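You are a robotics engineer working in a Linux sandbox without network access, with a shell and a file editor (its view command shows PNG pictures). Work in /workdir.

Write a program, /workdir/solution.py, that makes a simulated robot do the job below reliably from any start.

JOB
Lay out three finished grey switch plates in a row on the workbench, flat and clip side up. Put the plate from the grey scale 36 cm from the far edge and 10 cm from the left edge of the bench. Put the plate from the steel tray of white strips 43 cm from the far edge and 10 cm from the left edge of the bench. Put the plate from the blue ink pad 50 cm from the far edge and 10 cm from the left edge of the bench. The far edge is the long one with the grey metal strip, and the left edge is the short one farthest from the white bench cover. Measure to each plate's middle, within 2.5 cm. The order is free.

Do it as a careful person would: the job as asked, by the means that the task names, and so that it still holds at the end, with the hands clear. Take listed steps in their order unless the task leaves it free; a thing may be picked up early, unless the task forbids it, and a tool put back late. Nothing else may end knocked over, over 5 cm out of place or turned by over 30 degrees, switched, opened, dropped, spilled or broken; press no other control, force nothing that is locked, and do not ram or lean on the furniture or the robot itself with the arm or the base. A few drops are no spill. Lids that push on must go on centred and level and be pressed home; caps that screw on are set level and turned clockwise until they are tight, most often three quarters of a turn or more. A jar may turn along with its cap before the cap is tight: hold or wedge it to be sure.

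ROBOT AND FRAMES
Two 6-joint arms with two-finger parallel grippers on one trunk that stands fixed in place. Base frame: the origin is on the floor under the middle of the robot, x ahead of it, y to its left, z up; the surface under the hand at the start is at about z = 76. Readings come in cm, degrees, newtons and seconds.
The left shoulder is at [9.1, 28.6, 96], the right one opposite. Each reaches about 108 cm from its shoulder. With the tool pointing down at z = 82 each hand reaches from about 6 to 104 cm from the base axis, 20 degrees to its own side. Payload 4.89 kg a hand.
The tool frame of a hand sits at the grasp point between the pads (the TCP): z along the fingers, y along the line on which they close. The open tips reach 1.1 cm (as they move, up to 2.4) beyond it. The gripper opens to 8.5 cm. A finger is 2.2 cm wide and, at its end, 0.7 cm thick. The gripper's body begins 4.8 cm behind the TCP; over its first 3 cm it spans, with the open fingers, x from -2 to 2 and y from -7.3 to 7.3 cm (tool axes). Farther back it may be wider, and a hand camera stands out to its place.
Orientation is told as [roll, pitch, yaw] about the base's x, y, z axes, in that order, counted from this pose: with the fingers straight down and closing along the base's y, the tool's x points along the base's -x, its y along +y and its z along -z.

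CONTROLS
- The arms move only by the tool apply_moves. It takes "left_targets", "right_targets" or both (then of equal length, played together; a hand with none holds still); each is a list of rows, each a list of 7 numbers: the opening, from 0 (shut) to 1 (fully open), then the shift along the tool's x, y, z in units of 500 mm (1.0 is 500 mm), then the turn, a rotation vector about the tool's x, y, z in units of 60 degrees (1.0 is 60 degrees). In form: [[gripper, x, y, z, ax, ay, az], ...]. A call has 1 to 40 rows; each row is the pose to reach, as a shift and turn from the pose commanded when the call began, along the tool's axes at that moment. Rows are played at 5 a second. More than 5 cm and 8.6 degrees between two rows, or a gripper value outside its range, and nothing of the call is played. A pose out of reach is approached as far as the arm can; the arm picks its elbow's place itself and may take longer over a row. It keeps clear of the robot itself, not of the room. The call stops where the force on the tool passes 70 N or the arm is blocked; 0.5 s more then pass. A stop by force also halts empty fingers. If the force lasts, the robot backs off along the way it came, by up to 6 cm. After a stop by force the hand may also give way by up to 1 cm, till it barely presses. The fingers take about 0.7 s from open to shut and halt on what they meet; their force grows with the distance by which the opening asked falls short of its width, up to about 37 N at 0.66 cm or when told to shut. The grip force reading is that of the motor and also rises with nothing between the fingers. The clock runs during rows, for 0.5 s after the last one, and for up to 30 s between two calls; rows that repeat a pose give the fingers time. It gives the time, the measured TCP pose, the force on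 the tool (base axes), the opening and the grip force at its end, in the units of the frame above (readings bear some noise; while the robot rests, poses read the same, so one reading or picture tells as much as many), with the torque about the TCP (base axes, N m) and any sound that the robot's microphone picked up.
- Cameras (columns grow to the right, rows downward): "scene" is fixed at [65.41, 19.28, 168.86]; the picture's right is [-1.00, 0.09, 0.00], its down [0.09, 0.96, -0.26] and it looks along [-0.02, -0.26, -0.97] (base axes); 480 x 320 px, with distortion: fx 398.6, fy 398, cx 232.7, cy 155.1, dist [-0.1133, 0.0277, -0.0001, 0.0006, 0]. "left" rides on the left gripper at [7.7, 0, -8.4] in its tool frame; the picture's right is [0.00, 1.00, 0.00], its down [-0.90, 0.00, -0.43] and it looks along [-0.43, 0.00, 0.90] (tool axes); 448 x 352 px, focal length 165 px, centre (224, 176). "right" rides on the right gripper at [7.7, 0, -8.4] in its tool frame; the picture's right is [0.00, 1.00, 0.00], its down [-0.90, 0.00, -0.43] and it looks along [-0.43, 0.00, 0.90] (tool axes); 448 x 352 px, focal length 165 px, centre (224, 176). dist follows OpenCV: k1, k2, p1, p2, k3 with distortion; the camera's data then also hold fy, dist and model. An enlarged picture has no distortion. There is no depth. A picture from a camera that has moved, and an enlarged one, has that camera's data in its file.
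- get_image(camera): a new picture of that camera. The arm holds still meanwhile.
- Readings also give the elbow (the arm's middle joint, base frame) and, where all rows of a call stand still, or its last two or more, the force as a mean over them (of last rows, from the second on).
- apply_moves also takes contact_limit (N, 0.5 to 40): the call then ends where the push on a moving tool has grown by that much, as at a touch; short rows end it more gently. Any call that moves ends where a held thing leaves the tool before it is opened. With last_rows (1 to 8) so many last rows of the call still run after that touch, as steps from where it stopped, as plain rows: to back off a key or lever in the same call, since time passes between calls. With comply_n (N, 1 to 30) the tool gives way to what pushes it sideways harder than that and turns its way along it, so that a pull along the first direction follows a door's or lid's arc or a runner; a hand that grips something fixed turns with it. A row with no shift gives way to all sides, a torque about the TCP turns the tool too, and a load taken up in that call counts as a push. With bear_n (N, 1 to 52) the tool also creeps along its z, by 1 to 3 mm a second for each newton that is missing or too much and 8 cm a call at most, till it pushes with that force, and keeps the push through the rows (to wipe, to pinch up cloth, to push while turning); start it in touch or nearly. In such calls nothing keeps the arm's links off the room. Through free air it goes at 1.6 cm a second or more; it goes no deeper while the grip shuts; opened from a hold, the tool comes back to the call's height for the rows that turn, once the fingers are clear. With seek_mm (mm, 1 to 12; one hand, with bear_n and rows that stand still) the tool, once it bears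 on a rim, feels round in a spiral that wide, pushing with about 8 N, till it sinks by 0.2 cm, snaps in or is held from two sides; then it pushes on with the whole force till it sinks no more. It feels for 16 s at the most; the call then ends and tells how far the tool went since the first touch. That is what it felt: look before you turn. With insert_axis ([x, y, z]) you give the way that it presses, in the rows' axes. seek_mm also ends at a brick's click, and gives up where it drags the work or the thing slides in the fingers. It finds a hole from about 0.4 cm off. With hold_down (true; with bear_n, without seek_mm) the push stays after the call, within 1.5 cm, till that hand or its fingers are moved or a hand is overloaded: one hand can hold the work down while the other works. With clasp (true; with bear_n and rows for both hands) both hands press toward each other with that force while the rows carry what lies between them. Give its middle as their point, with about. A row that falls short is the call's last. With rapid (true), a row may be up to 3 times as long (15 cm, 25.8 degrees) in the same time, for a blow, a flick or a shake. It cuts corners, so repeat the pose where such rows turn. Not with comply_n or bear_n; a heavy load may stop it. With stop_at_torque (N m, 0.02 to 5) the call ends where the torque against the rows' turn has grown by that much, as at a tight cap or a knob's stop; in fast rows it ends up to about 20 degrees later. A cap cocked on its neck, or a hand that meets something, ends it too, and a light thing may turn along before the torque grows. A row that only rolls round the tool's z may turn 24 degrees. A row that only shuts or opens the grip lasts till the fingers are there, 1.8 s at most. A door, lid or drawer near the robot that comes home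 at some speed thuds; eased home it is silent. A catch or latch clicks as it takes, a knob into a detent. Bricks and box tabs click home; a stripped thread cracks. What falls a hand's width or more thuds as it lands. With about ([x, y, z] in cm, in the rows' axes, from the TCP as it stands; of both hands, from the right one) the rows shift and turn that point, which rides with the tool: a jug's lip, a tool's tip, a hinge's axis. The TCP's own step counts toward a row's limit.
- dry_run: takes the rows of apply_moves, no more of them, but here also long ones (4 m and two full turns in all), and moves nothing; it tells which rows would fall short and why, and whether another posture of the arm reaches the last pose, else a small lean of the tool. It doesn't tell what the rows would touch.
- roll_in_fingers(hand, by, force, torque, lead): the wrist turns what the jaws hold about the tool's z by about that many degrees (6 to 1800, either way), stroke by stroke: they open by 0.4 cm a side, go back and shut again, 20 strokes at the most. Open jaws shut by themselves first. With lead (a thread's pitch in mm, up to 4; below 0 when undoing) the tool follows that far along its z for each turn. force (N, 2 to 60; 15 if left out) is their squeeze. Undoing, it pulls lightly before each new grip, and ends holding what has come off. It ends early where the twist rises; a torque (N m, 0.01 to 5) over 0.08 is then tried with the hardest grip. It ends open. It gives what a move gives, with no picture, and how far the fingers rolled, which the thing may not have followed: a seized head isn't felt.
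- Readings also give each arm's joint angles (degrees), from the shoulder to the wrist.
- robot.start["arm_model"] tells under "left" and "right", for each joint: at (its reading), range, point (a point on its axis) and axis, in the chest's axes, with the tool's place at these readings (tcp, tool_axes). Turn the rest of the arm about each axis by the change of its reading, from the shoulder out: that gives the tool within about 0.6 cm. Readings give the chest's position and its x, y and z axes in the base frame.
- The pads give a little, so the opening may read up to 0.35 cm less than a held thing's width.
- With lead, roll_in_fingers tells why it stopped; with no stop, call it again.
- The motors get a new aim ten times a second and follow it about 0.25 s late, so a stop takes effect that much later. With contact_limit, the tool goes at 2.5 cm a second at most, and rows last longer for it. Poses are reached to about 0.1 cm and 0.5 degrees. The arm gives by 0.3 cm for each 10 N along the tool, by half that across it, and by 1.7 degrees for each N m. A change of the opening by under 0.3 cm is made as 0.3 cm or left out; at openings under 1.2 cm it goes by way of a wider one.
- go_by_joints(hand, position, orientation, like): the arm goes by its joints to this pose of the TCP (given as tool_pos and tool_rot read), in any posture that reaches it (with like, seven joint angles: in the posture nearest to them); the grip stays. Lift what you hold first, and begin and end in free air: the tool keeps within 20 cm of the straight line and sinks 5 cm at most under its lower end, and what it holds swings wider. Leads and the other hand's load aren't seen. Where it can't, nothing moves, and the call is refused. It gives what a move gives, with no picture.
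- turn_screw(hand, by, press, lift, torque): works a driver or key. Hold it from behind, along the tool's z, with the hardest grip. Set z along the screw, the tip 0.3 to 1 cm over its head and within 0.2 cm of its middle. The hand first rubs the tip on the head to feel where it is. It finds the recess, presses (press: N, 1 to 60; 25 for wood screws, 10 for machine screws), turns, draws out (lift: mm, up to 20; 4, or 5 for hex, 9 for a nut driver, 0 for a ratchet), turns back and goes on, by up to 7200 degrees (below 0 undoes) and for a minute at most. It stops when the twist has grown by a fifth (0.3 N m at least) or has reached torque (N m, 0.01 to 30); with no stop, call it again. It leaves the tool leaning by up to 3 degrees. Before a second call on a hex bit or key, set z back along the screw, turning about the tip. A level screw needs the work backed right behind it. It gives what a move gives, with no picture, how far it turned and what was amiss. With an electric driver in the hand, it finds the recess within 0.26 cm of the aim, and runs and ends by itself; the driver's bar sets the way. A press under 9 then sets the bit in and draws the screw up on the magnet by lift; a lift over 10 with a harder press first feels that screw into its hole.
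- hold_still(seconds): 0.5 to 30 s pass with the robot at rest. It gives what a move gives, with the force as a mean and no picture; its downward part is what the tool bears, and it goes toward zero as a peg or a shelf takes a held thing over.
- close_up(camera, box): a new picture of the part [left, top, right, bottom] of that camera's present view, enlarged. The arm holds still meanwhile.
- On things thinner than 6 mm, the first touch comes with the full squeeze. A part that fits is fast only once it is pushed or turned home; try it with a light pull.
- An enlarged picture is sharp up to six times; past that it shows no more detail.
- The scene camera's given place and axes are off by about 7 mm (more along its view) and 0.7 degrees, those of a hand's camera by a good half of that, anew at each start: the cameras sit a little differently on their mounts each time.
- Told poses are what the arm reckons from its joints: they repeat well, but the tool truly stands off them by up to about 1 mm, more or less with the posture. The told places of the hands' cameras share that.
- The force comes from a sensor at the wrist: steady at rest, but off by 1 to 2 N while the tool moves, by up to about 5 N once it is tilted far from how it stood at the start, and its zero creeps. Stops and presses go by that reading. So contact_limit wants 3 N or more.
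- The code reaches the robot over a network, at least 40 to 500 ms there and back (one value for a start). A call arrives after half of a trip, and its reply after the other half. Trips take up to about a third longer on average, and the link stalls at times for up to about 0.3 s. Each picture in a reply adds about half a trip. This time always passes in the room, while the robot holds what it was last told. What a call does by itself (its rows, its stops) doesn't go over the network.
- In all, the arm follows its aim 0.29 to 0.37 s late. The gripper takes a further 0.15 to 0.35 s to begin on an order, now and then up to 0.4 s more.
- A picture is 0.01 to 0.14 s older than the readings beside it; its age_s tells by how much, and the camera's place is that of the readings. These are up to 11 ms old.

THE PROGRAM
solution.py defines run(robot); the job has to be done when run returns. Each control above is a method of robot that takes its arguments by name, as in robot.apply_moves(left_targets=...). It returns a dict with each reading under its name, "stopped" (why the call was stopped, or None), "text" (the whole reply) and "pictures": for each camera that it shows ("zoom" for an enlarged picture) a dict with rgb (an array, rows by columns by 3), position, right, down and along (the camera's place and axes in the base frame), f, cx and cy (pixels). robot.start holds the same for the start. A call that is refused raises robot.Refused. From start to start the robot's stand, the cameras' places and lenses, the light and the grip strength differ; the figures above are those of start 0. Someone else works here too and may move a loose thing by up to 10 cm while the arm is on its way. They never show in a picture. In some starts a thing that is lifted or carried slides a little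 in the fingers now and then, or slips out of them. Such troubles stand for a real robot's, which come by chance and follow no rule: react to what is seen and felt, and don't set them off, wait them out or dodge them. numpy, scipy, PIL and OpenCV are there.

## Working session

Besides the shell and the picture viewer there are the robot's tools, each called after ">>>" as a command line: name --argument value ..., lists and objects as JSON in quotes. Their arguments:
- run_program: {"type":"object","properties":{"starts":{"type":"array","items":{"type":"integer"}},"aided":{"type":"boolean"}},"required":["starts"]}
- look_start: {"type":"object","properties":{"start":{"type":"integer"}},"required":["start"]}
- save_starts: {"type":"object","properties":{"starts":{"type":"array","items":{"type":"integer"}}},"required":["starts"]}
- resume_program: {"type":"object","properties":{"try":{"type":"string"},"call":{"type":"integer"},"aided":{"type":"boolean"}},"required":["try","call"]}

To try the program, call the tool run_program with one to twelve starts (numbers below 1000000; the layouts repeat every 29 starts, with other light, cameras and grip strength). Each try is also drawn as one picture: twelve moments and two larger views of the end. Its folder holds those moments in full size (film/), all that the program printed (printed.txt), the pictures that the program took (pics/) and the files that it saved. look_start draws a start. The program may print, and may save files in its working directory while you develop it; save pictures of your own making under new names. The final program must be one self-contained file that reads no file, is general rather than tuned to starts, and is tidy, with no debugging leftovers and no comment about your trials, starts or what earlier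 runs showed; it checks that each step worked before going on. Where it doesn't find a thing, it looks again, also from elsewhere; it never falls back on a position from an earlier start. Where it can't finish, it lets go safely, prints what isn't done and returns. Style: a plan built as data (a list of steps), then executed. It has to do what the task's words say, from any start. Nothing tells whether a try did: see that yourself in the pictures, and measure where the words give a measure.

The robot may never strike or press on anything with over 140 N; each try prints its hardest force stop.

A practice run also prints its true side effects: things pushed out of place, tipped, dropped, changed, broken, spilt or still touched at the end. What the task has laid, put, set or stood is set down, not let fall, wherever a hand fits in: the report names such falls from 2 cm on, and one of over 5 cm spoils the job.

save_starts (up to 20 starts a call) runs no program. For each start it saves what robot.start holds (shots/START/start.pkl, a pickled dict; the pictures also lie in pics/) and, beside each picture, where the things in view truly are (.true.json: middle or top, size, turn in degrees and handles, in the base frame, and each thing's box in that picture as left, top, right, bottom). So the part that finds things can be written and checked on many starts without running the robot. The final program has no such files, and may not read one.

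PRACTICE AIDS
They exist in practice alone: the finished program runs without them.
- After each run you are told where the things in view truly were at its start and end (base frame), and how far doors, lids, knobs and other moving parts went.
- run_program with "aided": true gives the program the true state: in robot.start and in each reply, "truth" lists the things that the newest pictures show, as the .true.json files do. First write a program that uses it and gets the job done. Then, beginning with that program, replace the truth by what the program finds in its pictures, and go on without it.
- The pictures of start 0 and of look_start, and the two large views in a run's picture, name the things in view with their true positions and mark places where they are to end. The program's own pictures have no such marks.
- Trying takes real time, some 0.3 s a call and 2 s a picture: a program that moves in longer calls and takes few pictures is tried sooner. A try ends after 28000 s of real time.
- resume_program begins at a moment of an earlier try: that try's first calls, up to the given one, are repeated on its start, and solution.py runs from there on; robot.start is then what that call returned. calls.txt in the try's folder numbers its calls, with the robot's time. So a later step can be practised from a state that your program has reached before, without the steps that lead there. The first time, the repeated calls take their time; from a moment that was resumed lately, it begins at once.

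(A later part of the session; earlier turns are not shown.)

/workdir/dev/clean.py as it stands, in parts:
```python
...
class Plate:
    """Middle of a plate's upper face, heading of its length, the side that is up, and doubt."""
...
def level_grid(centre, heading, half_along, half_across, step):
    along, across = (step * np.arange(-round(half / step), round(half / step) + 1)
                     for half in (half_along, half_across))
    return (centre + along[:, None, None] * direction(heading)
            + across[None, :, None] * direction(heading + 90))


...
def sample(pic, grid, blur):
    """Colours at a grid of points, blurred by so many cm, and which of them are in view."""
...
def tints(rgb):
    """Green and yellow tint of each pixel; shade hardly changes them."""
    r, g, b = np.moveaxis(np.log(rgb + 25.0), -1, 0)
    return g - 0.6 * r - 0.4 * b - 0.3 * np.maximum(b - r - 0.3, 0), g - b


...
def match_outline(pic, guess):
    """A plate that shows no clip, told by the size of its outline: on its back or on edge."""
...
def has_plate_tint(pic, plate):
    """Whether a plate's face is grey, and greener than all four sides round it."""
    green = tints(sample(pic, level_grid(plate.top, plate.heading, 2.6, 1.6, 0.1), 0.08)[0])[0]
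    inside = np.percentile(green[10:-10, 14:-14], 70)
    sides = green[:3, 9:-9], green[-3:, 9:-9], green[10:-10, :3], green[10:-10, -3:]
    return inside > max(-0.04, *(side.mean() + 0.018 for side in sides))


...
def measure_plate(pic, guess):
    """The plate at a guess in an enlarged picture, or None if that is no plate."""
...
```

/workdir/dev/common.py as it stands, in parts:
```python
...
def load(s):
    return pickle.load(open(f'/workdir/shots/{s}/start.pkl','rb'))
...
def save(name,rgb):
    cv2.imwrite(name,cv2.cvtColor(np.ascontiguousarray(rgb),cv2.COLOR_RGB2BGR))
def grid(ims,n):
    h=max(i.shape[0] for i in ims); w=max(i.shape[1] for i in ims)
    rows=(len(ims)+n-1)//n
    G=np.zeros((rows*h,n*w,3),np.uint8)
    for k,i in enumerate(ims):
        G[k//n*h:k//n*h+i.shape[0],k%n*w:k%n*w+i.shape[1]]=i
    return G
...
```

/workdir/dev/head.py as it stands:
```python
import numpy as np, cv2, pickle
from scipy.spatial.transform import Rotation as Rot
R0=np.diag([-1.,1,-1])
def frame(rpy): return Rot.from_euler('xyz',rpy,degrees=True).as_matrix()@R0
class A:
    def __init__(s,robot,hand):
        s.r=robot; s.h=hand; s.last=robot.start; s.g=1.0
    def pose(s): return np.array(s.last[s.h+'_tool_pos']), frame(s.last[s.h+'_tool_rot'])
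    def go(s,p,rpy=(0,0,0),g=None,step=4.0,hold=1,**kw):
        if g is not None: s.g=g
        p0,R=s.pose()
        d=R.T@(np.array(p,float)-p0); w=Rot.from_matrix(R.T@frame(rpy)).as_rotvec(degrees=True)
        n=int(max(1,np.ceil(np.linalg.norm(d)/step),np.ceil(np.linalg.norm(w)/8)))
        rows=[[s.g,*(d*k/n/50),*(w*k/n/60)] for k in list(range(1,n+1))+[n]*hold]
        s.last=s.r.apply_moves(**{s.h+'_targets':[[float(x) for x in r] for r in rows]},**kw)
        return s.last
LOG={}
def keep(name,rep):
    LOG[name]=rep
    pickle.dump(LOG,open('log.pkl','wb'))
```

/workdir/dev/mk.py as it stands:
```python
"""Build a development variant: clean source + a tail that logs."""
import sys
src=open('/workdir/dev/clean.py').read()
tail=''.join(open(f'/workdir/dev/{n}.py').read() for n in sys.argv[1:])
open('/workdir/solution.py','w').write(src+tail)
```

View /workdir/start0/pics/000_scene.png

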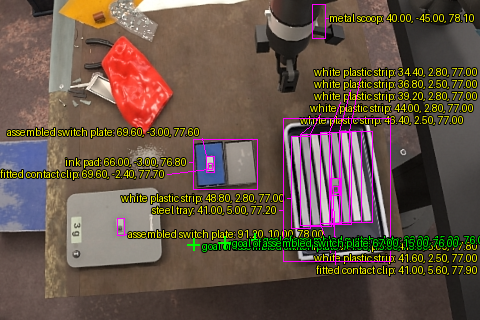

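```bash
cd /workdir && sed -n 348,392p dev/clean.py; cat runs/011_start6/notes.txt | grep -n -i "locate\|pick_up\|feel_down\|set_gap\|transfer" | sed -n 40,90p | cut -c1-260
```

```text
    @property
    def axes(self):
        return attitude(*self.reply[f"{self.side}_tool_rot"][::-1])

    @property
    def opening(self):
        return self.reply[f"{self.side}_opening"]

    @property
    def holding(self):
        return self.opening > self.gap + 0.4

    def rows_to(self, position, axes, step):
        """Rows that lead to a pose and rest there, as the arguments of a call."""
        shift = self.axes.T @ (position - self.position)
        turn = Rotation.from_matrix(self.axes.T @ axes).as_rotvec(degrees=True)
        count = int(np.clip(max(np.linalg.norm(shift) / step, np.linalg.norm(turn) / 8), 0, 38)) + 1
        whole = np.r_[shift / 50, turn / 60]
        rows = [[self.gap / FULL_GAP, *(whole * min(k / count, 1)).tolist()]
                for k in range(1, count + 2)]
        return {f"{self.side}_targets": rows}

    def reaches(self, position, axes):
        """Whether the arm gets to a pose, with a little reach to spare."""
        rows = self.rows_to(position + [1.0, 0, 0], axes, 20.0)
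        return "fall short" not in self.robot.dry_run(**rows)["text"]

    def move(self, position, axes=None, step=4.0):
        rows = self.rows_to(position, self.axes if axes is None else axes, step)
        self.reply = self.robot.apply_moves(**rows)
        if self.reply["stopped"] or np.linalg.norm(self.position - position) > 1.5:
            raise Setback(self.reply["stopped"] or "the hand fell short")

    def set_gap(self, gap):
        self.gap = float(gap)
        row = [self.gap / FULL_GAP, 0, 0, 0, 0, 0, 0]
        self.reply = self.robot.apply_moves(**{f"{self.side}_targets": [row]})

    def park(self):
        self.move(np.array(PARKED[self.side], float), attitude())

    def view(self, point, stand_off, yaws=(0.0,)):
        """Bring a point before the camera, as upright as the reach allows; False if it can't."""
        point = at_height(point, max(point[2], BENCH_Z + THICKNESS))
119:195.0 set_gap(2.80) -> None @[60.45, 14.74, 78.37] [0.0, 0.0, -5.1] o=3.72 F=[-0.2, -0.2, 0.7] 
121:196.8 pick_up(P([60.47, 14.77, 76.57],85,clip),False,0.00,(0,-8,-16,-24,-32,-40)) -> (-5.00,0,[-0.01, 0.0, 2.05]) @[60.41, 14.77, 81.96] [0.0, 0.0, -5.1] o=3.72 F=[-0.3, -0.5, 0.0] 
123:202.7 feel_down(76.00) -> 76.06 @[67.11, 14.88, 78.38] [-0.1, -0.4, -0.4] o=3.72 F=[-0.4, -0.3, 0.7] stopped in row 17 (left hand): the force on the to
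124:204.2 set_gap(5.50) -> None @[67.12, 14.88, 78.38] [0.0, -0.4, -0.4] o=5.47 F=[-0.8, -0.3, 0.7] 
126:205.7 transfer(tray,P([60.47, 14.77, 76.57],85,clip),0) -> True @[67.08, 14.89, 82.37] [-0.1, -0.4, -0.4] o=5.47 F=[0.0, 0.1, 0.2] 
129:207.4 locate(tray) -> P([67.13, 14.82, 76.57],90,clip) @[67.07, 14.79, 82.48] [0.1, 0.1, -0.4] o=5.47 F=[-0.5, 0.1, 0.0] 
132:210.8 locate(ink pad) -> P([69.65, -3.04, 77.92],90,clip) @[69.68, -3.02, 83.89] [0.0, 0.4, 0.1] o=5.47 F=[-0.6, 0.6, 0.5] 
134:217.7 feel_down(77.42) -> 77.35 @[69.66, -3.02, 79.39] [-0.1, -0.1, 0.1] o=5.53 F=[-0.4, -0.1, 1.4] stopped in row 17 (left hand): the force on the to
136:221.6 set_gap(2.80) -> None @[69.64, -3.08, 79.84] [0.1, -0.2, -0.4] o=3.72 F=[-0.2, 0.5, 0.7] 
138:223.1 pick_up(P([69.65, -3.04, 77.92],90,clip),False,0.00,(0,-8,-16,-24,-32,-40)) -> (0.00,0,[-0.0, 0.0, 2.17]) @[69.61, -3.05, 81.94] [0.2, -0.2, 0.2] o=3.72 F=[0.0, 0.2, 0.4] 
140:226.4 set_gap(5.50) -> None @[67.18, 3.19, 81.9] [0.1, 0.1, 0.1] o=5.47 F=[-0.8, -0.6, -0.3] 
141:227.5 set_gap(5.50) -> None @[67.18, 3.19, 81.91] [0.1, 0.1, 0.1] o=5.47 F=[-0.6, -0.4, -0.2] 
143:229.0 transfer(ink pad,P([69.65, -3.04, 77.92],90,clip),0) -> True @[67.21, 3.18, 85.92] [0.1, 0.1, 0.1] o=5.47 F=[-0.3, 0.1, 0.4] 
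152:238.5 locate(ink pad) -> P([66.89, 3.84, 78.18],101,clip) @[66.88, 3.92, 84.45] [-0.4, -0.1, 9.8] o=5.47 F=[-0.8, 0.4, 0.3] 
154:245.4 feel_down(77.68) -> 77.35 @[66.91, 3.83, 79.39] [0.3, 0.2, 11.4] o=5.47 F=[-0.3, -0.3, 1.0] stopped in row 17 (left hand): the force on the to
156:248.4 set_gap(2.80) -> None @[66.92, 3.79, 79.81] [-0.4, -0.1, 11.4] o=2.81 F=[0.3, -0.5, 1.9] 
157:pick_up(P([66.89, 3.84, 78.18],101,clip),False,0.00,(0,-8,-16,-24,-32,-40)) !! the fingers missed the plate
158:250.2 set_gap(4.61) -> None @[66.91, 3.81, 79.79] [-0.4, 0.0, 11.4] o=4.61 F=[-0.6, -0.2, -0.1] 
160:251.7 transfer(ink pad,P([66.89, 3.84, 78.18],101,clip),0) -> False @[66.88, 3.82, 83.75] [-0.4, -0.1, 11.4] o=4.61 F=[-0.2, -0.1, 0.1] 
177:274.8 locate(ink pad) -> P([65.69, 4.43, 79.03],93,clip) @[65.9, 4.51, 84.75] [-0.4, 0.1, 3.2] o=5.53 F=[-0.3, 0.3, 0.2] 
179:284.2 feel_down(78.53) -> 77.57 @[65.7, 4.44, 79.91] [-0.1, 0.1, -86.5] o=3.52 F=[-0.4, 0.0, 0.2] 
181:287.2 set_gap(0.80) -> None @[65.67, 4.45, 80.11] [0.2, 0.0, -86.9] o=0.83 F=[-0.5, 0.1, 0.6] 
182:pick_up(P([65.69, 4.43, 79.03],93,clip),True,0.00,(0,-8,-16,-24,-32,-40)) !! the fingers missed the plate
183:288.8 set_gap(2.63) -> None @[65.67, 4.45, 80.11] [0.2, 0.0, -86.9] o=2.64 F=[-0.6, 0.1, 0.5] 
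185:290.3 transfer(ink pad,P([65.69, 4.43, 79.03],93,clip),1) -> False @[65.65, 4.47, 84.08] [0.2, 0.0, -86.9] o=2.64 F=[-0.8, -0.3, -0.5] 
214:330.4 locate(ink pad) -> P([65.76, 4.41, 78.98],93,clip) @[65.96, 4.26, 84.83] [0.0, 0.1, 3.5] o=5.53 F=[-0.1, 0.0, 0.4] 
216:337.7 feel_down(78.48) -> 77.53 @[66.39, 4.44, 79.57] [-0.2, -0.4, 3.0] o=5.53 F=[0.2, 0.5, 1.4] 
218:340.8 set_gap(2.80) -> None @[66.54, 4.49, 79.96] [0.2, 0.0, 3.4] o=2.84 F=[-1.2, -0.1, 2.3] 
219:pick_up(P([65.76, 4.41, 78.98],93,clip),False,0.70,(0,-8,-16,-24,-32,-40)) !! the fingers missed the plate
220:342.3 set_gap(4.64) -> None @[66.52, 4.51, 79.83] [0.2, 0.0, 3.4] o=4.64 F=[-0.8, 0.8, 0.8] 
222:343.6 transfer(ink pad,P([65.76, 4.41, 78.98],93,clip),2) -> False @[66.5, 4.48, 83.89] [0.2, 0.0, 3.4] o=4.64 F=[-0.4, 0.0, 0.5] 
230:352.7 locate(ink pad) -> P([65.63, 4.84, 79.3],90,clip) @[65.82, 4.91, 84.97] [0.3, 0.2, 0.3] o=5.56 F=[-0.8, -0.3, -0.1] 
232:360.3 feel_down(78.80) -> 77.78 @[64.95, 4.83, 79.82] [0.1, -0.2, -0.2] o=5.53 F=[-1.0, 0.3, 0.4] 
234:363.4 set_gap(2.80) -> None @[64.93, 4.83, 80.11] [-0.1, 0.2, 0.2] o=2.84 F=[-0.6, -0.3, -0.3] 
235:pick_up(P([65.63, 4.84, 79.3],90,clip),False,-0.70,(0,-8,-16,-24,-32,-40)) !! the fingers missed the plate
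236:364.9 set_gap(4.64) -> None @[64.93, 4.83, 80.11] [-0.1, 0.2, 0.2] o=4.64 F=[-0.5, 0.0, -0.1] 
238:366.4 transfer(ink pad,P([65.63, 4.84, 79.3],90,clip),3) -> False @[64.94, 4.83, 84.19] [-0.1, 0.2, 0.3] o=4.64 F=[-0.5, 0.1, 0.2] 
246:375.1 locate(ink pad) -> P([65.62, 4.87, 79.38],90,clip) @[65.8, 4.92, 85.1] [-0.1, 0.3, 0.2] o=5.56 F=[0.0, -0.2, -0.3] 
248:382.7 feel_down(78.88) -> 77.90 @[65.61, 4.88, 79.93] [-0.3, -0.2, -0.3] o=5.56 F=[-0.2, -0.2, 0.3] 
250:385.6 set_gap(2.80) -> None @[65.64, 4.87, 80.26] [0.3, 0.1, 0.2] o=2.84 F=[-0.2, -0.1, 0.1] 
251:pick_up(P([65.62, 4.87, 79.38],90,clip),False,0.00,(0,-8,-16,-24,-32,-40)) !! the fingers missed the plate
252:387.3 set_gap(4.64) -> None @[65.64, 4.87, 80.26] [0.3, 0.1, 0.2] o=4.64 F=[-0.1, 0.0, 0.3] 
254:388.6 transfer(ink pad,P([65.62, 4.87, 79.38],90,clip),4) -> False @[65.63, 4.91, 84.3] [0.3, 0.1, 0.2] o=4.64 F=[-1.1, -0.3, 0.1] 
261:396.9 locate(ink pad) -> P([65.62, 4.9, 79.37],90,clip) @[65.77, 5.0, 85.11] [-0.1, 0.3, -0.3] o=5.56 F=[-0.6, 0.0, -0.8] 
263:406.3 feel_down(78.87) -> 77.95 @[65.67, 4.87, 80.29] [0.0, 0.1, -89.7] o=3.55 F=[-0.5, -0.4, 0.6] 
265:409.2 set_gap(0.80) -> None @[65.67, 4.88, 80.48] [0.0, 0.1, -90.2] o=0.71 F=[-0.7, -0.1, 0.3] 
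266:pick_up(P([65.62, 4.9, 79.37],90,clip),True,0.00,(0,-8,-16,-24,-32,-40)) !! the fingers missed the plate
267:410.9 set_gap(2.51) -> None @[65.67, 4.88, 80.49] [0.0, 0.1, -90.2] o=2.52 F=[-0.9, -0.4, 0.2] 
269:412.4 transfer(ink pad,P([65.62, 4.9, 79.37],90,clip),5) -> False @[65.61, 4.92, 84.47] [0.0, 0.1, -90.2] o=2.52 F=[-0.8, -0.5, 0.6] 
276:422.4 locate(ink pad) -> P([65.6, 4.86, 79.34],90,clip) @[65.75, 4.99, 85.13] [0.0, -0.1, 0.4] o=5.53 F=[-0.4, -0.3, 0.5] 
278:429.8 feel_down(78.84) -> 77.87 @[66.26, 4.81, 79.9] [0.0, -0.1, -0.1] o=5.53 F=[-0.1, -0.5, 1.4] 
```

```bash
cd /workdir && cp solution.py /tmp/prev_solution.py && python3 dev/mk.py && python3 -c "import ast;ast.parse(open('solution.py').read())" && cp dev/clean.py dev/clean_v1.py && ls runs/011_start6/pics | tail -8; ls runs/011_start6/film
```

```text
756_left.json
756_left.png
757_zoom.json
757_zoom.png
760_left.json
760_left.png
761_zoom.json
761_zoom.png
00_0s.png
01_28s.png
02_65s.png
03_103s.png
04_148s.png
05_204s.png
06_259s.png
07_360s.png
08_504s.png
09_620s.png
10_725s.png
11_828s.png
```

```bash
cd /workdir && cat dev/common.py; python3 - <<'E'
from PIL import Image
import glob
fs=sorted(glob.glob('runs/011_start6/pics/*_zoom.png'))
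sel=fs[-1:]+sorted(glob.glob('runs/011_start3/pics/*_zoom.png'))[-12:-11]+sorted(glob.glob('runs/011_start1/pics/*_zoom.png'))[-1:]+[sorted(glob.glob('runs/011_start6/pics/*_left.png'))[-1]]
im=Image.new('RGB',(896,704))
for i,f in enumerate(sel): im.paste(Image.open(f).resize((448,352)),((i%2)*448,(i//2)*352))
im.save('dev/a.png'); print(sel)
E
grep -n "pick_up" runs/009_start9/notes.txt runs/009_start18/notes.txt runs/009_start19/notes.txt runs/009_start20/notes.txt| grep "9[01]\.\|8[56]\." | cut -c1-200 | head
```

```text
import pickle, json, numpy as np, cv2
def load(s):
    return pickle.load(open(f'/workdir/shots/{s}/start.pkl','rb'))
def truth(s):
    out={}
    for c in ('scene','right','left'):
        for t in json.load(open(f'/workdir/shots/{s}/pics/000_{c}.true.json'))['things']:
            k=(t['name'],tuple(t.get('centre',t.get('top'))))
            out.setdefault(k,t)
    return list(out.values())
def save(name,rgb):
    cv2.imwrite(name,cv2.cvtColor(np.ascontiguousarray(rgb),cv2.COLOR_RGB2BGR))
def grid(ims,n):
    h=max(i.shape[0] for i in ims); w=max(i.shape[1] for i in ims)
    rows=(len(ims)+n-1)//n
    G=np.zeros((rows*h,n*w,3),np.uint8)
    for k,i in enumerate(ims):
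        G[k//n*h:k//n*h+i.shape[0],k%n*w:k%n*w+i.shape[1]]=i
    return G
def project(p,P):
    d=np.asarray(P,float)-p['position']
    z=d@p['along']; x=d@p['right']/z; y=d@p['down']/z
    if p.get('dist') is not None:
        k1,k2,p1,p2,k3=p['dist']; r=x*x+y*y; g=1+k1*r+k2*r*r+k3*r**3
        x,y=x*g+2*p1*x*y+p2*(r+2*x*x), y*g+p1*(r+2*y*y)+2*p2*x*y
    return p['cx']+p['f']*x, p['cy']+p.get('fy',p['f'])*y
def ortho(p,x0,x1,y0,y1,z,res):
    X,Y=np.meshgrid(np.arange(x0,x1,res),np.arange(y0,y1,res),indexing='ij')
    u,v=project(p,np.dstack([X,Y,np.full_like(X,z)]))
    return cv2.remap(p['rgb'],u.astype('f4'),v.astype('f4'),cv2.INTER_CUBIC)
def offs(s):
    t=[t for t in truth(s) if t['name']=='ink pad'][0]['centre']
    return t[0]-66,t[1]+3
import glob
def logs(pat='006_start*'):
    for d in sorted(glob.glob('/workdir/runs/'+pat)):
        yield d.split('/')[-1], pickle.load(open(d+'/log.pkl','rb'))
def things(rep): return rep['truth'] if isinstance(rep['truth'],list) else rep['truth']['things']
def tplates(rep): return [t for t in things(rep) if t['name']=='assembled switch plate']
['runs/011_start6/pics/761_zoom.png', 'runs/011_start3/pics/365_zoom.png', 'runs/011_start1/pics/793_zoom.png', 'runs/011_start6/pics/760_left.png']
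runs/009_start9/notes.txt:36:75.4 pick_up(P([91.32, 10.11, 78.09],90,clip),False,0.00,(0,-8,-16,-24,-32,-40)) -> (0.00,0,[0.04, 0.0, 2.27]) @[91.28, 10.11, 82.04] [0.0, 0.3, -0.1] o=3.67 F=[-0.1, 0.2,
runs/009_start18/notes.txt:36:50.2 pick_up(P([91.31, 9.97, 78.12],90,clip),False,0.00,(0,-8,-16,-24,-32,-40)) -> (0.00,0,[0.02, 0.0, 2.28]) @[91.29, 10.0, 81.98] [0.1, -0.1, 0.1] o=3.67 F=[0.4, 0.2, 0
runs/009_start19/notes.txt:36:57.4 pick_up(P([86.18, 5.01, 78.13],90,clip),False,0.00,(0,-8,-16,-24,-32,-40)) -> (0.00,0,[0.07, -0.0, 2.25]) @[86.19, 4.98, 82.06] [0.1, -0.1, -0.3] o=3.69 F=[0.2, -0.2
runs/009_start19/notes.txt:55:86.0 pick_up(P([36.06, -0.01, 77.84],90,clip),False,0.00,(0,-8,-16,-24,-32,-40)) -> (0.00,0,[-0.01, -0.0, 2.34]) @[36.07, -0.0, 81.98] [-0.4, -0.2, 0.2] o=3.72 F=[0.1, 0.
runs/009_start20/notes.txt:34:57.4 pick_up(P([91.27, 5.17, 78.04],91,clip),False,0.00,(0,-8,-16,-24,-32,-40)) -> (1.00,-8,[0.1, -0.0, 2.54]) @[91.03, 5.1, 81.94] [0.2, -8.0, 1.0] o=3.72 F=[-0.1, -0.6,
runs/009_start20/notes.txt:53:86.9 pick_up(P([41.04, 0.17, 77.85],90,clip),False,0.00,(0,-8,-16,-24,-32,-40)) -> (0.00,0,[-0.04, -0.0, 2.3]) @[41.02, 0.16, 82.04] [0.3, 0.2, 0.2] o=3.67 F=[-0.5, -0.2,
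```

View /workdir/dev/a.png

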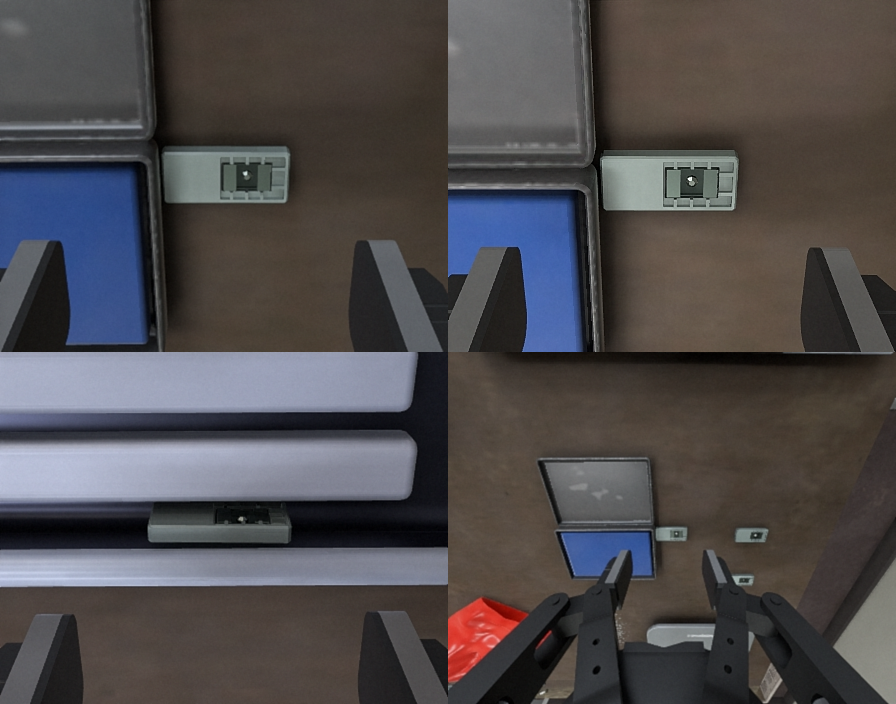

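```bash
cd /workdir && grep -n "nowhere" -B28 runs/011_start4/notes.txt | head -34 | cut -c1-190; grep -n "nowhere" -B200 runs/011_start0/notes.txt | grep -A14 "transfer(ink" | head -16 | cut -c1-190
```

```text
146-147.3 examine(left,P([95.4, 8.0, 78.0],120,clip)) -> None @[89.75, 10.02, 100.44] [0.1, -15.8, 0.1] o=5.48 F=[-0.8, 0.4, 0.2] 
147-147.3 examine(left,P([106.2, 13.4, 78.0],135,clip)) -> None @[89.75, 10.02, 100.44] [0.1, -15.8, 0.1] o=5.48 F=[-0.8, 0.4, 0.2] 
148-147.3 examine(left,P([101.8, 12.4, 78.0],60,clip)) -> None @[89.75, 10.02, 100.44] [0.1, -15.8, 0.1] o=5.48 F=[-0.8, 0.4, 0.2] 
149-147.3 examine(left,P([101.4, 10.6, 78.0],120,clip)) -> None @[89.75, 10.02, 100.44] [0.1, -15.8, 0.1] o=5.48 F=[-0.8, 0.4, 0.2] 
150-147.3 examine(left,P([101.6, 9.0, 78.0],60,clip)) -> None @[89.75, 10.02, 100.44] [0.1, -15.8, 0.1] o=5.48 F=[-0.8, 0.4, 0.2] 
151-151.7 move([83.58, -12.0, 99.31],M) -> None @[83.53, -12.05, 99.4] [-0.3, -32.3, 0.2] o=5.48 F=[-1.4, -0.4, 0.9] 
152-151.7 examine(left,P([81.6, -27.2, 78.0],45,clip)) -> None @[83.53, -12.05, 99.4] [-0.3, -32.3, 0.2] o=5.48 F=[-1.4, -0.4, 0.9] 
153-151.7 examine(left,P([80.0, -24.2, 78.0],30,clip)) -> None @[83.53, -12.05, 99.4] [-0.3, -32.3, 0.2] o=5.48 F=[-1.4, -0.4, 0.9] 
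154-151.7 examine(left,P([94.8, -26.2, 78.0],15,clip)) -> None @[83.53, -12.05, 99.4] [-0.3, -32.3, 0.2] o=5.48 F=[-1.4, -0.4, 0.9] 
155-151.7 examine(left,P([93.4, -26.2, 78.0],150,clip)) -> None @[83.53, -12.05, 99.4] [-0.3, -32.3, 0.2] o=5.48 F=[-1.4, -0.4, 0.9] 
156-151.7 examine(left,P([89.4, -27.4, 78.0],0,clip)) -> None @[83.53, -12.05, 99.4] [-0.3, -32.3, 0.2] o=5.48 F=[-1.4, -0.4, 0.9] 
157-151.7 examine(left,P([90.0, -28.6, 78.0],165,clip)) -> None @[83.53, -12.05, 99.4] [-0.3, -32.3, 0.2] o=5.48 F=[-1.4, -0.4, 0.9] 
158-155.5 move([73.0, -12.0, 100.0],M) -> None @[73.07, -11.91, 100.01] [0.0, -0.1, 0.0] o=5.48 F=[0.6, 0.4, 0.7] 
159-155.5 examine(left,P([64.6, -8.0, 78.0],90,clip)) -> P([64.65, -7.95, 77.84],90,clip) @[73.07, -11.91, 100.01] [0.0, -0.1, 0.0] o=5.48 F=[0.6, 0.4, 0.7] 
160-155.5 examine(left,P([80.0, -23.4, 78.0],150,clip)) -> None @[73.07, -11.91, 100.01] [0.0, -0.1, 0.0] o=5.48 F=[0.6, 0.4, 0.7] 
161-155.5 examine(left,P([77.8, -23.0, 78.0],15,clip)) -> None @[73.07, -11.91, 100.01] [0.0, -0.1, 0.0] o=5.48 F=[0.6, 0.4, 0.7] 
162-158.8 move([50.0, -12.0, 100.0],M) -> None @[49.95, -12.0, 100.05] [0.1, 0.2, 0.1] o=5.48 F=[0.1, -0.1, 0.5] 
163-158.8 examine(left,P([47.0, 4.2, 78.0],90,clip)) -> P([47.68, 6.15, 75.72],90,edge) @[49.95, -12.0, 100.05] [0.1, 0.2, 0.1] o=5.48 F=[0.1, -0.1, 0.5] 
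164-158.8 examine(left,P([46.2, -3.6, 78.0],60,clip)) -> None @[49.95, -12.0, 100.05] [0.1, 0.2, 0.1] o=5.48 F=[0.1, -0.1, 0.5] 
165-158.8 examine(left,P([46.2, -12.2, 78.0],75,clip)) -> None @[49.95, -12.0, 100.05] [0.1, 0.2, 0.1] o=5.48 F=[0.1, -0.1, 0.5] 
166-158.8 examine(left,P([37.8, -15.8, 78.0],30,clip)) -> None @[49.95, -12.0, 100.05] [0.1, 0.2, 0.1] o=5.48 F=[0.1, -0.1, 0.5] 
167-158.8 examine(left,P([32.0, -8.4, 78.0],60,clip)) -> None @[49.95, -12.0, 100.05] [0.1, 0.2, 0.1] o=5.48 F=[0.1, -0.1, 0.5] 
168-158.8 examine(left,P([39.8, -15.6, 78.0],30,clip)) -> None @[49.95, -12.0, 100.05] [0.1, 0.2, 0.1] o=5.48 F=[0.1, -0.1, 0.5] 
169-163.0 move([47.68, 6.15, 82.5],M) -> None @[47.79, 6.13, 82.55] [0.0, 0.2, 0.1] o=5.48 F=[-0.5, 0.6, 0.9] 
170-163.0 examine(left,P([47.68, 2.35, 75.72],60,clip)) -> None @[47.79, 6.13, 82.55] [0.0, 0.2, 0.1] o=5.48 F=[-0.5, 0.6, 0.9] 
171-163.0 examine(left,P([47.68, 4.55, 75.72],120,clip)) -> None @[47.79, 6.13, 82.55] [0.0, 0.2, 0.1] o=5.48 F=[-0.5, 0.6, 0.9] 
172-163.0 examine(left,P([44.48, 6.55, 75.72],105,clip)) -> None @[47.79, 6.13, 82.55] [0.0, 0.2, 0.1] o=5.48 F=[-0.5, 0.6, 0.9] 
173-163.0 examine(left,P([43.88, 3.55, 75.72],120,clip)) -> None @[47.79, 6.13, 82.55] [0.0, 0.2, 0.1] o=5.48 F=[-0.5, 0.6, 0.9] 
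174:locate(tray) !! the plate is nowhere to be seen
--
290-273.3 examine(left,P([47.7, 2.6, 75.66],60,clip)) -> None @[47.73, 4.98, 82.49] [-0.1, -0.1, -0.1] o=5.48 F=[0.0, 1.0, 1.0] 
291-273.3 examine(left,P([47.7, 5.0, 75.66],105,clip)) -> None @[47.73, 4.98, 82.49] [-0.1, -0.1, -0.1] o=5.48 F=[0.0, 1.0, 1.0] 
292-273.3 examine(left,P([44.5, 6.8, 75.66],105,clip)) -> None @[47.73, 4.98, 82.49] [-0.1, -0.1, -0.1] o=5.48 F=[0.0, 1.0, 1.0] 
293-276.9 move([73.0, 10.0, 100.0],M) -> None @[73.01, 10.09, 100.02] [-0.1, -0.1, -0.1] o=5.48 F=[-0.4, 0.5, 0.4] 
290-341.4 transfer(ink pad,P([69.69, -2.99, 77.89],90,clip),0) -> True @[67.2, 3.11, 85.99] [0.0, 0.0, 20.2] o=5.49 F=[0.0, -1.3, 0.4] 
291-343.4 move([72.18, 3.11, 99.3],M) -> None @[72.11, 3.14, 99.29] [-0.2, -0.2, 0.1] o=5.49 F=[0.1, -1.2, 0.0] 
292-343.4 examine(left,P([73.38, 14.11, 77.3],90,clip)) -> P([73.8, 14.7, 76.2],90,clip) @[72.11, 3.14, 99.29] [-0.2, -0.2, 0.1] o=5.49 F=[0.1, -1.2, 0.0] 
293-343.4 examine(left,P([65.98, 3.11, 77.3],0,clip)) -> P([66.09, 3.16, 76.96],180,back) @[72.11, 3.14, 99.29] [-0.2, -0.2, 0.1] o=5.49 F=[0.1, -1.2, 0.0] 
294-348.3 move([66.09, 3.16, 82.96],M) -> None @[66.11, 3.23, 82.93] [-0.3, 0.1, -89.9] o=5.49 F=[-0.3, -1.0, 0.0] 
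295-348.3 examine(left,P([66.29, 3.56, 76.96],0,clip)) -> None @[66.11, 3.23, 82.93] [-0.3, 0.1, -89.9] o=5.49 F=[-0.3, -1.0, 0.0] 
296-348.3 examine(left,P([70.69, 2.76, 76.96],15,clip)) -> None @[66.11, 3.23, 82.93] [-0.3, 0.1, -89.9] o=5.49 F=[-0.3, -1.0, 0.0] 
297-353.1 move([64.18, 3.11, 99.3],M) -> None @[64.11, 3.08, 99.34] [0.0, -0.1, -0.1] o=5.49 F=[0.0, -1.9, -0.2] 
298-353.1 examine(left,P([65.98, 3.11, 77.3],0,clip)) -> P([66.08, 3.11, 76.5],0,back) @[64.11, 3.08, 99.34] [0.0, -0.1, -0.1] o=5.49 F=[0.0, -1.9, -0.2] 
299-353.1 examine(left,P([73.18, 14.31, 77.3],90,clip)) -> P([73.8, 14.74, 76.15],90,clip) @[64.11, 3.08, 99.34] [0.0, -0.1, -0.1] o=5.49 F=[0.0, -1.9, -0.2] 
300-358.0 move([66.08, 3.11, 82.5],M) -> None @[66.09, 3.14, 82.52] [-0.1, 0.2, -90.1] o=5.49 F=[-0.8, -0.9, 0.5] 
301-358.0 examine(left,P([66.28, 3.31, 76.5],0,clip)) -> None @[66.09, 3.14, 82.52] [-0.1, 0.2, -90.1] o=5.49 F=[-0.8, -0.9, 0.5] 
302-362.4 move([80.18, 3.11, 99.3],M) -> None @[80.14, 3.18, 99.33] [0.1, -0.1, 0.0] o=5.49 F=[-0.4, -0.9, -0.2] 
303-362.4 examine(left,P([73.78, 14.11, 77.3],90,clip)) -> P([73.83, 14.67, 76.17],91,clip) @[80.14, 3.18, 99.33] [0.1, -0.1, 0.0] o=5.49 F=[-0.4, -0.9, -0.2] 
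304-362.4 examine(left,P([66.38, 3.11, 77.3],165,clip)) -> P([66.16, 3.1, 76.49],180,back) @[80.14, 3.18, 99.33] [0.1, -0.1, 0.0] o=5.49 F=[-0.4, -0.9, -0.2] 
```

```bash
cd /workdir && head -5 runs/011_start4/calls.txt; grep -n "transfer" runs/011_start4/notes.txt runs/011_start0/notes.txt | cut -c1-120 | head -30
```

```text
1 0.1 s get_image
2 0.9 s close_up
3 1.1 s close_up
4 1.3 s close_up
5 4.4 s apply_moves
runs/011_start4/notes.txt:42:53.6 transfer(scale,P([86.08, 5.0, 78.27],90,clip),0) -> True @[77.38, 7.5, 85.93] [0.0, 0.
runs/011_start4/notes.txt:58:76.8 transfer(scale,P([77.22, 7.53, 78.32],54,clip),0) -> True @[69.1, 9.93, 82.35] [-0.1, 
runs/011_start4/notes.txt:77:99.7 transfer(tray,P([35.96, -0.03, 77.92],90,clip),0) -> True @[46.21, 3.64, 86.01] [-0.1,
runs/011_start4/notes.txt:190:184.2 transfer(ink pad,P([64.53, -8.0, 77.86],90,clip),0) -> True @[62.1, -3.09, 85.99] [0
runs/011_start4/notes.txt:206:203.4 transfer(ink pad,P([61.99, -3.12, 78.15],54,clip),0) -> True @[55.91, 8.47, 85.99] [
runs/011_start4/notes.txt:222:226.8 transfer(ink pad,P([58.43, 3.61, 76.49],76,clip),0) -> True @[54.89, 9.91, 82.37] [0
runs/011_start0/notes.txt:41:61.5 transfer(scale,P([91.3, 10.01, 78.18],90,clip),0) -> True @[82.27, 12.55, 85.99] [0.1,
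runs/011_start0/notes.txt:57:85.8 transfer(scale,P([82.21, 12.56, 78.33],108,clip),0) -> True @[73.95, 14.74, 82.4] [-0.
runs/011_start0/notes.txt:76:110.0 transfer(tray,P([41.18, 5.02, 77.88],91,clip),0) -> True @[49.93, 8.75, 86.07] [0.0, 
runs/011_start0/notes.txt:94:129.5 transfer(tray,P([50.45, 9.03, 78.18],90,edge),0) -> False @[49.99, 9.07, 84.66] [-0.1
runs/011_start0/notes.txt:112:149.0 transfer(tray,P([50.48, 9.04, 78.11],90,edge),1) -> False @[50.46, 9.05, 84.82] [0.0
runs/011_start0/notes.txt:130:168.3 transfer(tray,P([50.5, 9.04, 78.12],90,edge),2) -> False @[51.26, 9.12, 84.78] [0.0,
runs/011_start0/notes.txt:148:187.2 transfer(tray,P([50.49, 9.04, 78.13],90,edge),3) -> False @[49.75, 9.08, 84.79] [0.0
runs/011_start0/notes.txt:166:206.6 transfer(tray,P([50.52, 9.03, 78.06],90,edge),4) -> False @[50.48, 9.09, 84.79] [0.0
runs/011_start0/notes.txt:184:225.9 transfer(tray,P([50.49, 9.04, 78.1],91,edge),5) -> False @[50.43, 9.04, 84.81] [0.0,
runs/011_start0/notes.txt:202:244.9 transfer(tray,P([50.5, 9.04, 78.11],90,edge),6) -> False @[51.22, 9.07, 84.78] [-0.1
runs/011_start0/notes.txt:220:263.8 transfer(tray,P([50.45, 9.04, 78.16],90,edge),7) -> False @[49.7, 9.05, 84.76] [0.4,
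runs/011_start0/notes.txt:238:282.9 transfer(tray,P([50.54, 9.04, 78.04],90,edge),8) -> False @[50.51, 8.98, 84.79] [-0.
runs/011_start0/notes.txt:256:302.0 transfer(tray,P([50.52, 9.05, 78.08],92,edge),9) -> False @[50.44, 9.06, 84.76] [0.0
runs/011_start0/notes.txt:274:320.7 transfer(tray,P([50.5, 9.07, 78.09],92,edge),10) -> False @[51.14, 9.06, 84.75] [-0.
runs/011_start0/notes.txt:290:341.4 transfer(ink pad,P([69.69, -2.99, 77.89],90,clip),0) -> True @[67.2, 3.11, 85.99] [0
runs/011_start0/notes.txt:387:462.2 transfer(tray,P([50.52, 9.02, 78.11],90,edge),0) -> False @[50.01, 9.05, 84.65] [0.1
runs/011_start0/notes.txt:405:481.4 transfer(tray,P([50.51, 9.03, 78.13],90,edge),1) -> False @[50.47, 9.02, 84.79] [-0.
runs/011_start0/notes.txt:423:500.2 transfer(tray,P([50.52, 9.03, 78.11],92,edge),2) -> False @[51.19, 9.02, 84.74] [0.0
runs/011_start0/notes.txt:441:519.1 transfer(tray,P([50.52, 9.04, 78.12],92,edge),3) -> False @[49.86, 9.09, 84.76] [0.4
runs/011_start0/notes.txt:459:538.1 transfer(tray,P([50.51, 9.03, 78.14],92,edge),4) -> False @[50.47, 9.0, 84.8] [-0.1,
runs/011_start0/notes.txt:477:557.2 transfer(tray,P([50.51, 9.02, 78.14],90,edge),5) -> False @[50.48, 9.02, 84.79] [0.4
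runs/011_start0/notes.txt:495:576.3 transfer(tray,P([50.5, 9.04, 78.14],90,edge),6) -> False @[51.16, 9.02, 84.79] [0.0,
runs/011_start0/notes.txt:513:595.5 transfer(tray,P([50.54, 9.02, 78.06],90,edge),7) -> False @[49.77, 9.01, 84.77] [0.0
runs/011_start0/notes.txt:531:614.5 transfer(tray,P([50.49, 9.03, 78.16],90,edge),8) -> False @[50.53, 9.08, 84.81] [-0.
```

```bash
cd /workdir && python3 - <<'E'
from PIL import Image
import glob,re
def near(run,t,kind,k=0):
    calls=[l.split() for l in open(f'runs/{run}/calls.txt')]
    ns=[int(c[0]) for c in calls if float(c[1])>=t]
    fs=[f for n in ns for f in glob.glob(f'runs/{run}/pics/{n:03d}_{kind}.png')]
    return fs[k]
sel=[near('011_start4',158.8,'left'),near('011_start4',158.8,'zoom'),near('011_start4',163,'left'),near('011_start0',343.4,'zoom',1),near('011_start0',348.3,'left'),near('011_start0',348.3,'zoom')]
im=Image.new('RGB',(448*3,704))
for i,f in enumerate(sel): im.paste(Image.open(f).resize((448,352)),((i%3)*448,(i//3)*352))
im.save('dev/a.png'); print(sel)
E
```

```text
['runs/011_start4/pics/239_left.png', 'runs/011_start4/pics/231_zoom.png', 'runs/011_start4/pics/249_left.png', 'runs/011_start0/pics/362_zoom.png', 'runs/011_start0/pics/370_left.png', 'runs/011_start0/pics/366_zoom.png']
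```

View /workdir/dev/a.png

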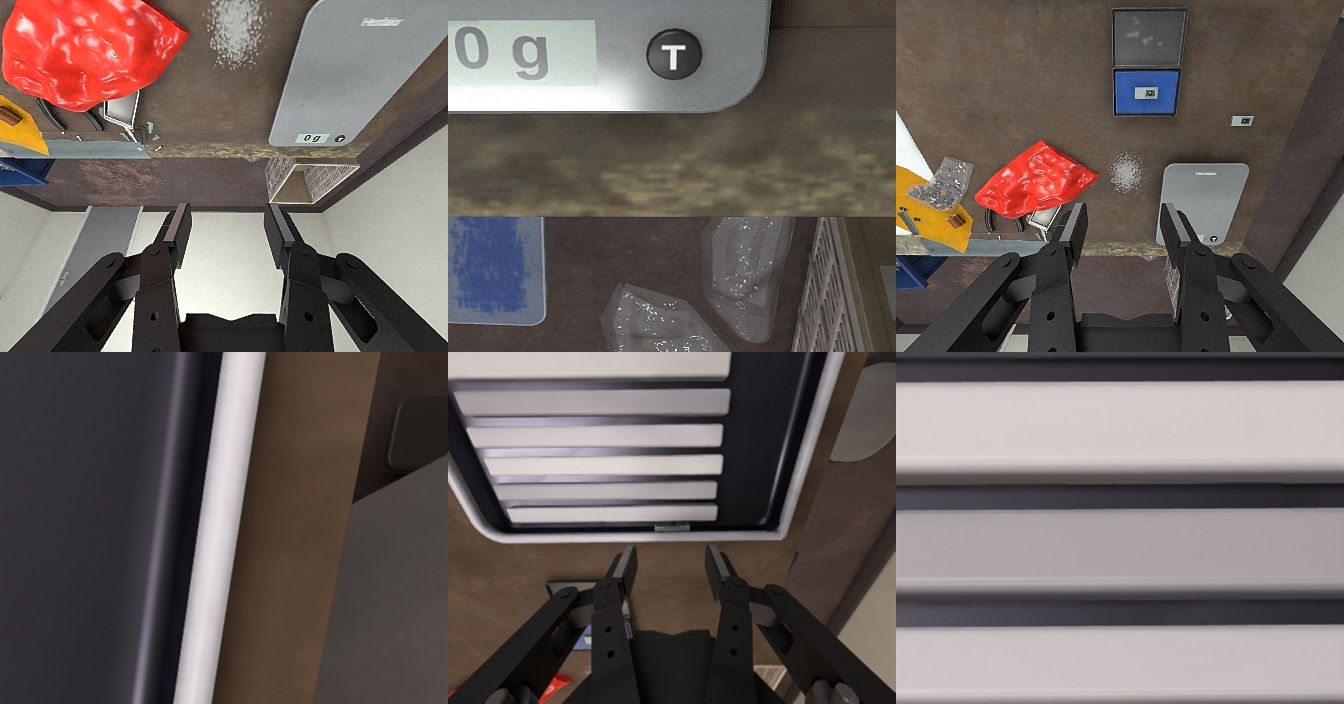

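```bash
cd /workdir && cat runs/011_start4/pics/239_left.json | head -c 600; echo; python3 - <<'E'
from PIL import Image
import glob,json,numpy as np
def near(run,pos,kind,k=0):
    out=[]
    for f in sorted(glob.glob(f'runs/{run}/pics/*_{kind}.json')):
        j=json.load(open(f))
        p=j.get('position') or j.get('camera',{}).get('position')
        if p and np.linalg.norm(np.array(p)-pos)<1.5: out.append(f[:-4]+'png')
    return out[k]
sel=[near('011_start4',[42.3,-12,108.4],'zoom'),near('011_start4',[40.1,6.1,90.9],'left'),near('011_start4',[43.5,3.64,107.7],'left'),near('011_start0',[64.4,3.14,107.7],'zoom',1),near('011_start0',[66.1,10.9,91.3],'left'),near('011_start0',[66.1,10.9,91.3],'zoom')]
im=Image.new('RGB',(448*3,704))
for i,f in enumerate(sel): im.paste(Image.open(f).resize((448,352)),((i%3)*448,(i//3)*352))
im.save('dev/a.png'); print(sel)
E
```

```text
{"position": [72.46, -12.04, 102.41], "right": [0.0014, 1.0, -0.0045], "down": [0.5345, 0.003, 0.8451], "along": [0.8452, -0.0037, -0.5345], "f": 165.1, "cx": 224.0, "cy": 176.0, "age_s": 0.041}
['runs/011_start4/pics/256_zoom.png', 'runs/011_start4/pics/138_left.png', 'runs/011_start4/pics/129_left.png', 'runs/011_start0/pics/402_zoom.png', 'runs/011_start0/pics/405_left.png', 'runs/011_start0/pics/406_zoom.png']
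```

View /workdir/dev/a.png

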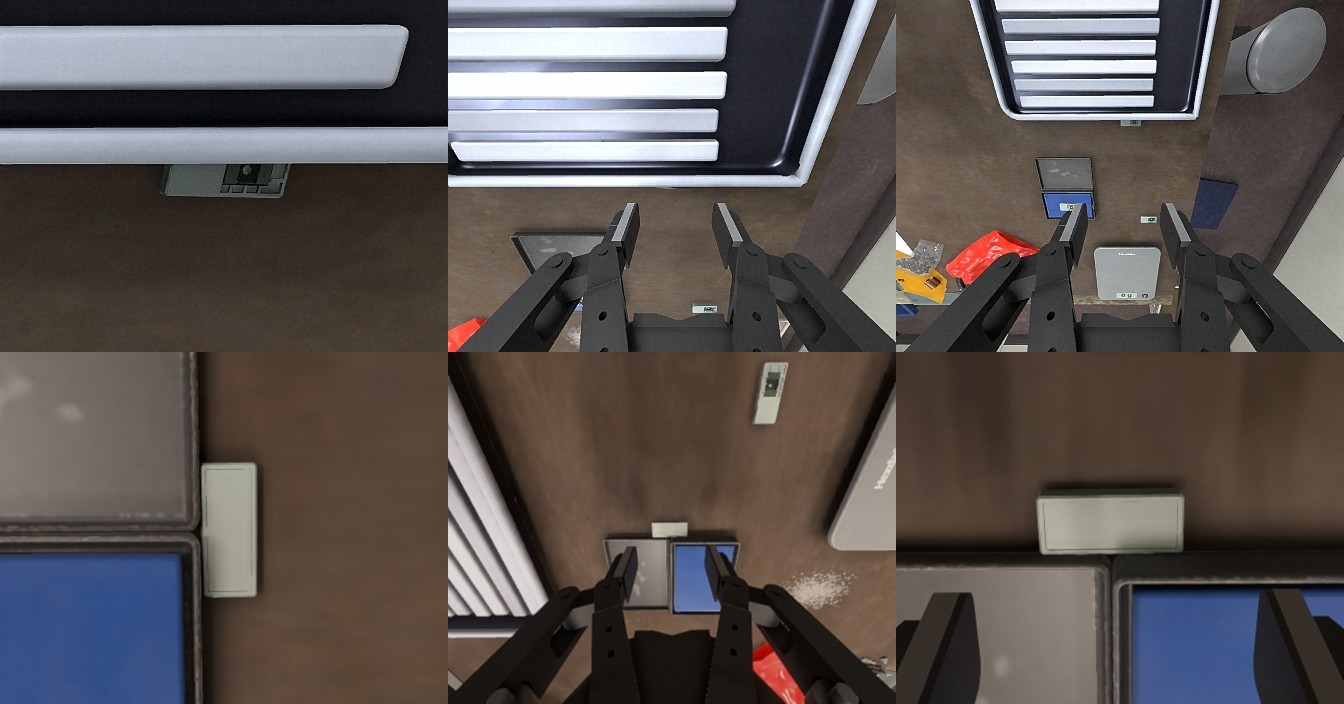

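```bash
cd /workdir && cat > dev/rp.py <<'E'
import json, numpy as np, glob
from PIL import Image
def pic(path,camera='left'):
    j=json.load(open(path[:-4]+'.json'))
    p={k:(np.array(v) if isinstance(v,list) else v) for k,v in j.items()}
    p['rgb']=np.array(Image.open(path).convert('RGB')); p['camera']=camera
    return p
def centre(p,z):
    h,w=p['rgb'].shape[:2]
    ray=p['along']+p['right']*(w/2-p['cx'])/p['f']+p['down']*(h/2-p['cy'])/p['f']
    return p['position']+ray*(z-p['position'][2])/ray[2]
E
cat > /tmp/t1.py <<'E'
import sys; sys.path.insert(0,'/workdir/dev')
from rp import *; import clean as C, cv2
from common import save, grid
ims=[]
for f,z,h in (('runs/011_start0/pics/406_zoom.png',76.5,0),('runs/011_start0/pics/402_zoom.png',77.3,0),('runs/011_start4/pics/256_zoom.png',77.3,90),('runs/011_start6/pics/761_zoom.png',77.3,90)):
    p=pic(f); g=C.Plate(centre(p,z),h)
    o=C.match_outline(p,g); print(f,g.top.round(2),o, o and C.has_plate_tint(p,o), C.measure_plate(p,g))
    gr=C.level_grid(g.top,0,3.6,3.6,0.025); rgb=C.sample(p,gr,0.06)[0]
    ims.append(rgb.astype('u1')); t=C.tints(rgb)[0]
    ims.append(np.repeat(np.clip(128+t*900,0,255).astype('u1')[...,None],3,2))
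save('dev/a.png',grid(ims,4))
E
python3 /tmp/t1.py; cat dev/t_all.py | head -60; ls -la dev/*.pkl
```

```text
runs/011_start0/pics/406_zoom.png [66.16  3.6  76.5 ] None None None
runs/011_start0/pics/402_zoom.png [65.98  2.96 77.3 ] Plate(top=array([66.11955038,  3.02666437, 76.33630311]), heading=180.0, side='back', doubt=1.3) True Plate(top=array([66.11955038,  3.02666437, 76.33630311]), heading=180.0, side='back', doubt=1.3)
runs/011_start4/pics/256_zoom.png [47.31  5.22 77.3 ] Plate(top=array([48.46789141,  8.41350463, 72.28046954]), heading=90.0, side='edge', doubt=1.3) True Plate(top=array([48.46789141,  8.41350463, 72.28046954]), heading=90.0, side='edge', doubt=1.3)
runs/011_start6/pics/761_zoom.png [66.57  4.72 77.3 ] Plate(top=array([65.71923544,  4.47104729, 79.08866143]), heading=90.98767000436783, side='back', doubt=1.3) True Plate(top=array([65.71923544,  4.47104729, 79.08866143]), heading=90.98767000436783, side='clip', doubt=1.3)
from common import *
from head import frame
import vision as V, time
np.set_printoptions(precision=2,suppress=True,linewidth=190)
rng=np.random.default_rng(0)
for n,L in logs('007*16'):
    D=dict(L[::-1])
    for k in [a+b for a in ('flat','state0','state1','state3') for b in ('','y0','y1','high')]:
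        p=D[k+'z']['pictures']['zoom']; t=min(tplates(D[k]),key=lambda t:abs(t['centre'][0]-62)); c=np.array([*t['centre'][:2],76.5])
        b=V.find_blobs(D[k]['pictures']['left'],c,12)[0]; f=V.measure_plate(p,b)
        print(k,round(V.DBG,2),f and f.side,end='; ')
for n,L in logs('006*'):
    D=dict(L[::-1]); q=[]; E=[]
    for k in ('scale','tray','ink'):
      for kk in ('over','high'):
        p=D[k+kk+'z']['pictures']['zoom']
        t=min(tplates(D[k+'over']),key=lambda t:np.linalg.norm(t['centre']-D[k+'overz']['pictures']['zoom']['position']-16*p['along'])); c=np.array([*t['centre'][:2],t['foot_top_z'][1]])
        B=V.find_blobs(dict(D[k+kk]['pictures']['left'],on_hand=1),c+[0,0,rng.uniform(-1.5,1)],12); i=min(range(len(B)),key=lambda i:V.apart(B[i].top,c)); b=B[i]; (i or len(B)>3) and print('   rank',k,kk,i,len(B),[x.top-c for x in B[:i]]); f=V.measure_plate(p,b); q.append(V.DBG); E.append([*(f.top-c),V.fold(f.heading-90)])
    E=np.array(E); d=E[::2,:3].mean(0)
    p=D['scenez']['pictures']['zoom']; c=np.array(max(tplates(D['start']),key=lambda t:t['centre'][0])['centre']); sq=[]
    for b in V.find_blobs(D['scene']['pictures']['scene'],c,12)[:3]: f=V.measure_plate(p,b); sq.append((round(V.DBG,2),f and f.side))
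    ox,oy=c[0]-91.2,c[1]-10; ed=[]
    for k,o,inner,out in (('side',(0,0,0),[66+ox,10+oy,76],90),('far',(0,-20,0),[91+ox,2+oy,76],0)):
        p=dict(D[k]['pictures']['left'],on_hand=1); p['position']=p['position']-frame(o)@frame((0,0,0)).T@d
        e=V.find_edge(p,np.array(inner),out,20); ed.append([e[0][out//90]-(oy if out else ox),e[1],V.DBG])
    print(n[4:],np.array(q),E[::2,2]-d[2],abs(E[:,3]).max(),sq,np.ravel(ed))
bad=0
for s in range(40):
    p=load(s)['pictures']['scene']; ox,oy=offs(s)
    T={'scale':(91.2+ox,10+oy),'ink pad':(69.6+ox,-3+oy),'tray':(41+ox,5+oy)}; got={}
    for b in V.find_blobs(p,np.array([68,0,78.]),45): got.setdefault(V.support_of(p,b),[]).append(b)
    for k in T:
        r=[i for i,b in enumerate(got.get(k,[])) if V.apart(b.top,T[k])<3.2]
        if not r or r[0]>0: print(s,k,r,[b.top for b in got.get(k,[])[:2]])
-rw-r--r-- 1 agent agent  6500024 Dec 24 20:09 dev/fp.pkl
-rw-r--r-- 1 agent agent 19838561 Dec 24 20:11 dev/fp2.pkl
-rw-r--r-- 1 agent agent   853154 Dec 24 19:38 dev/rows.pkl
```

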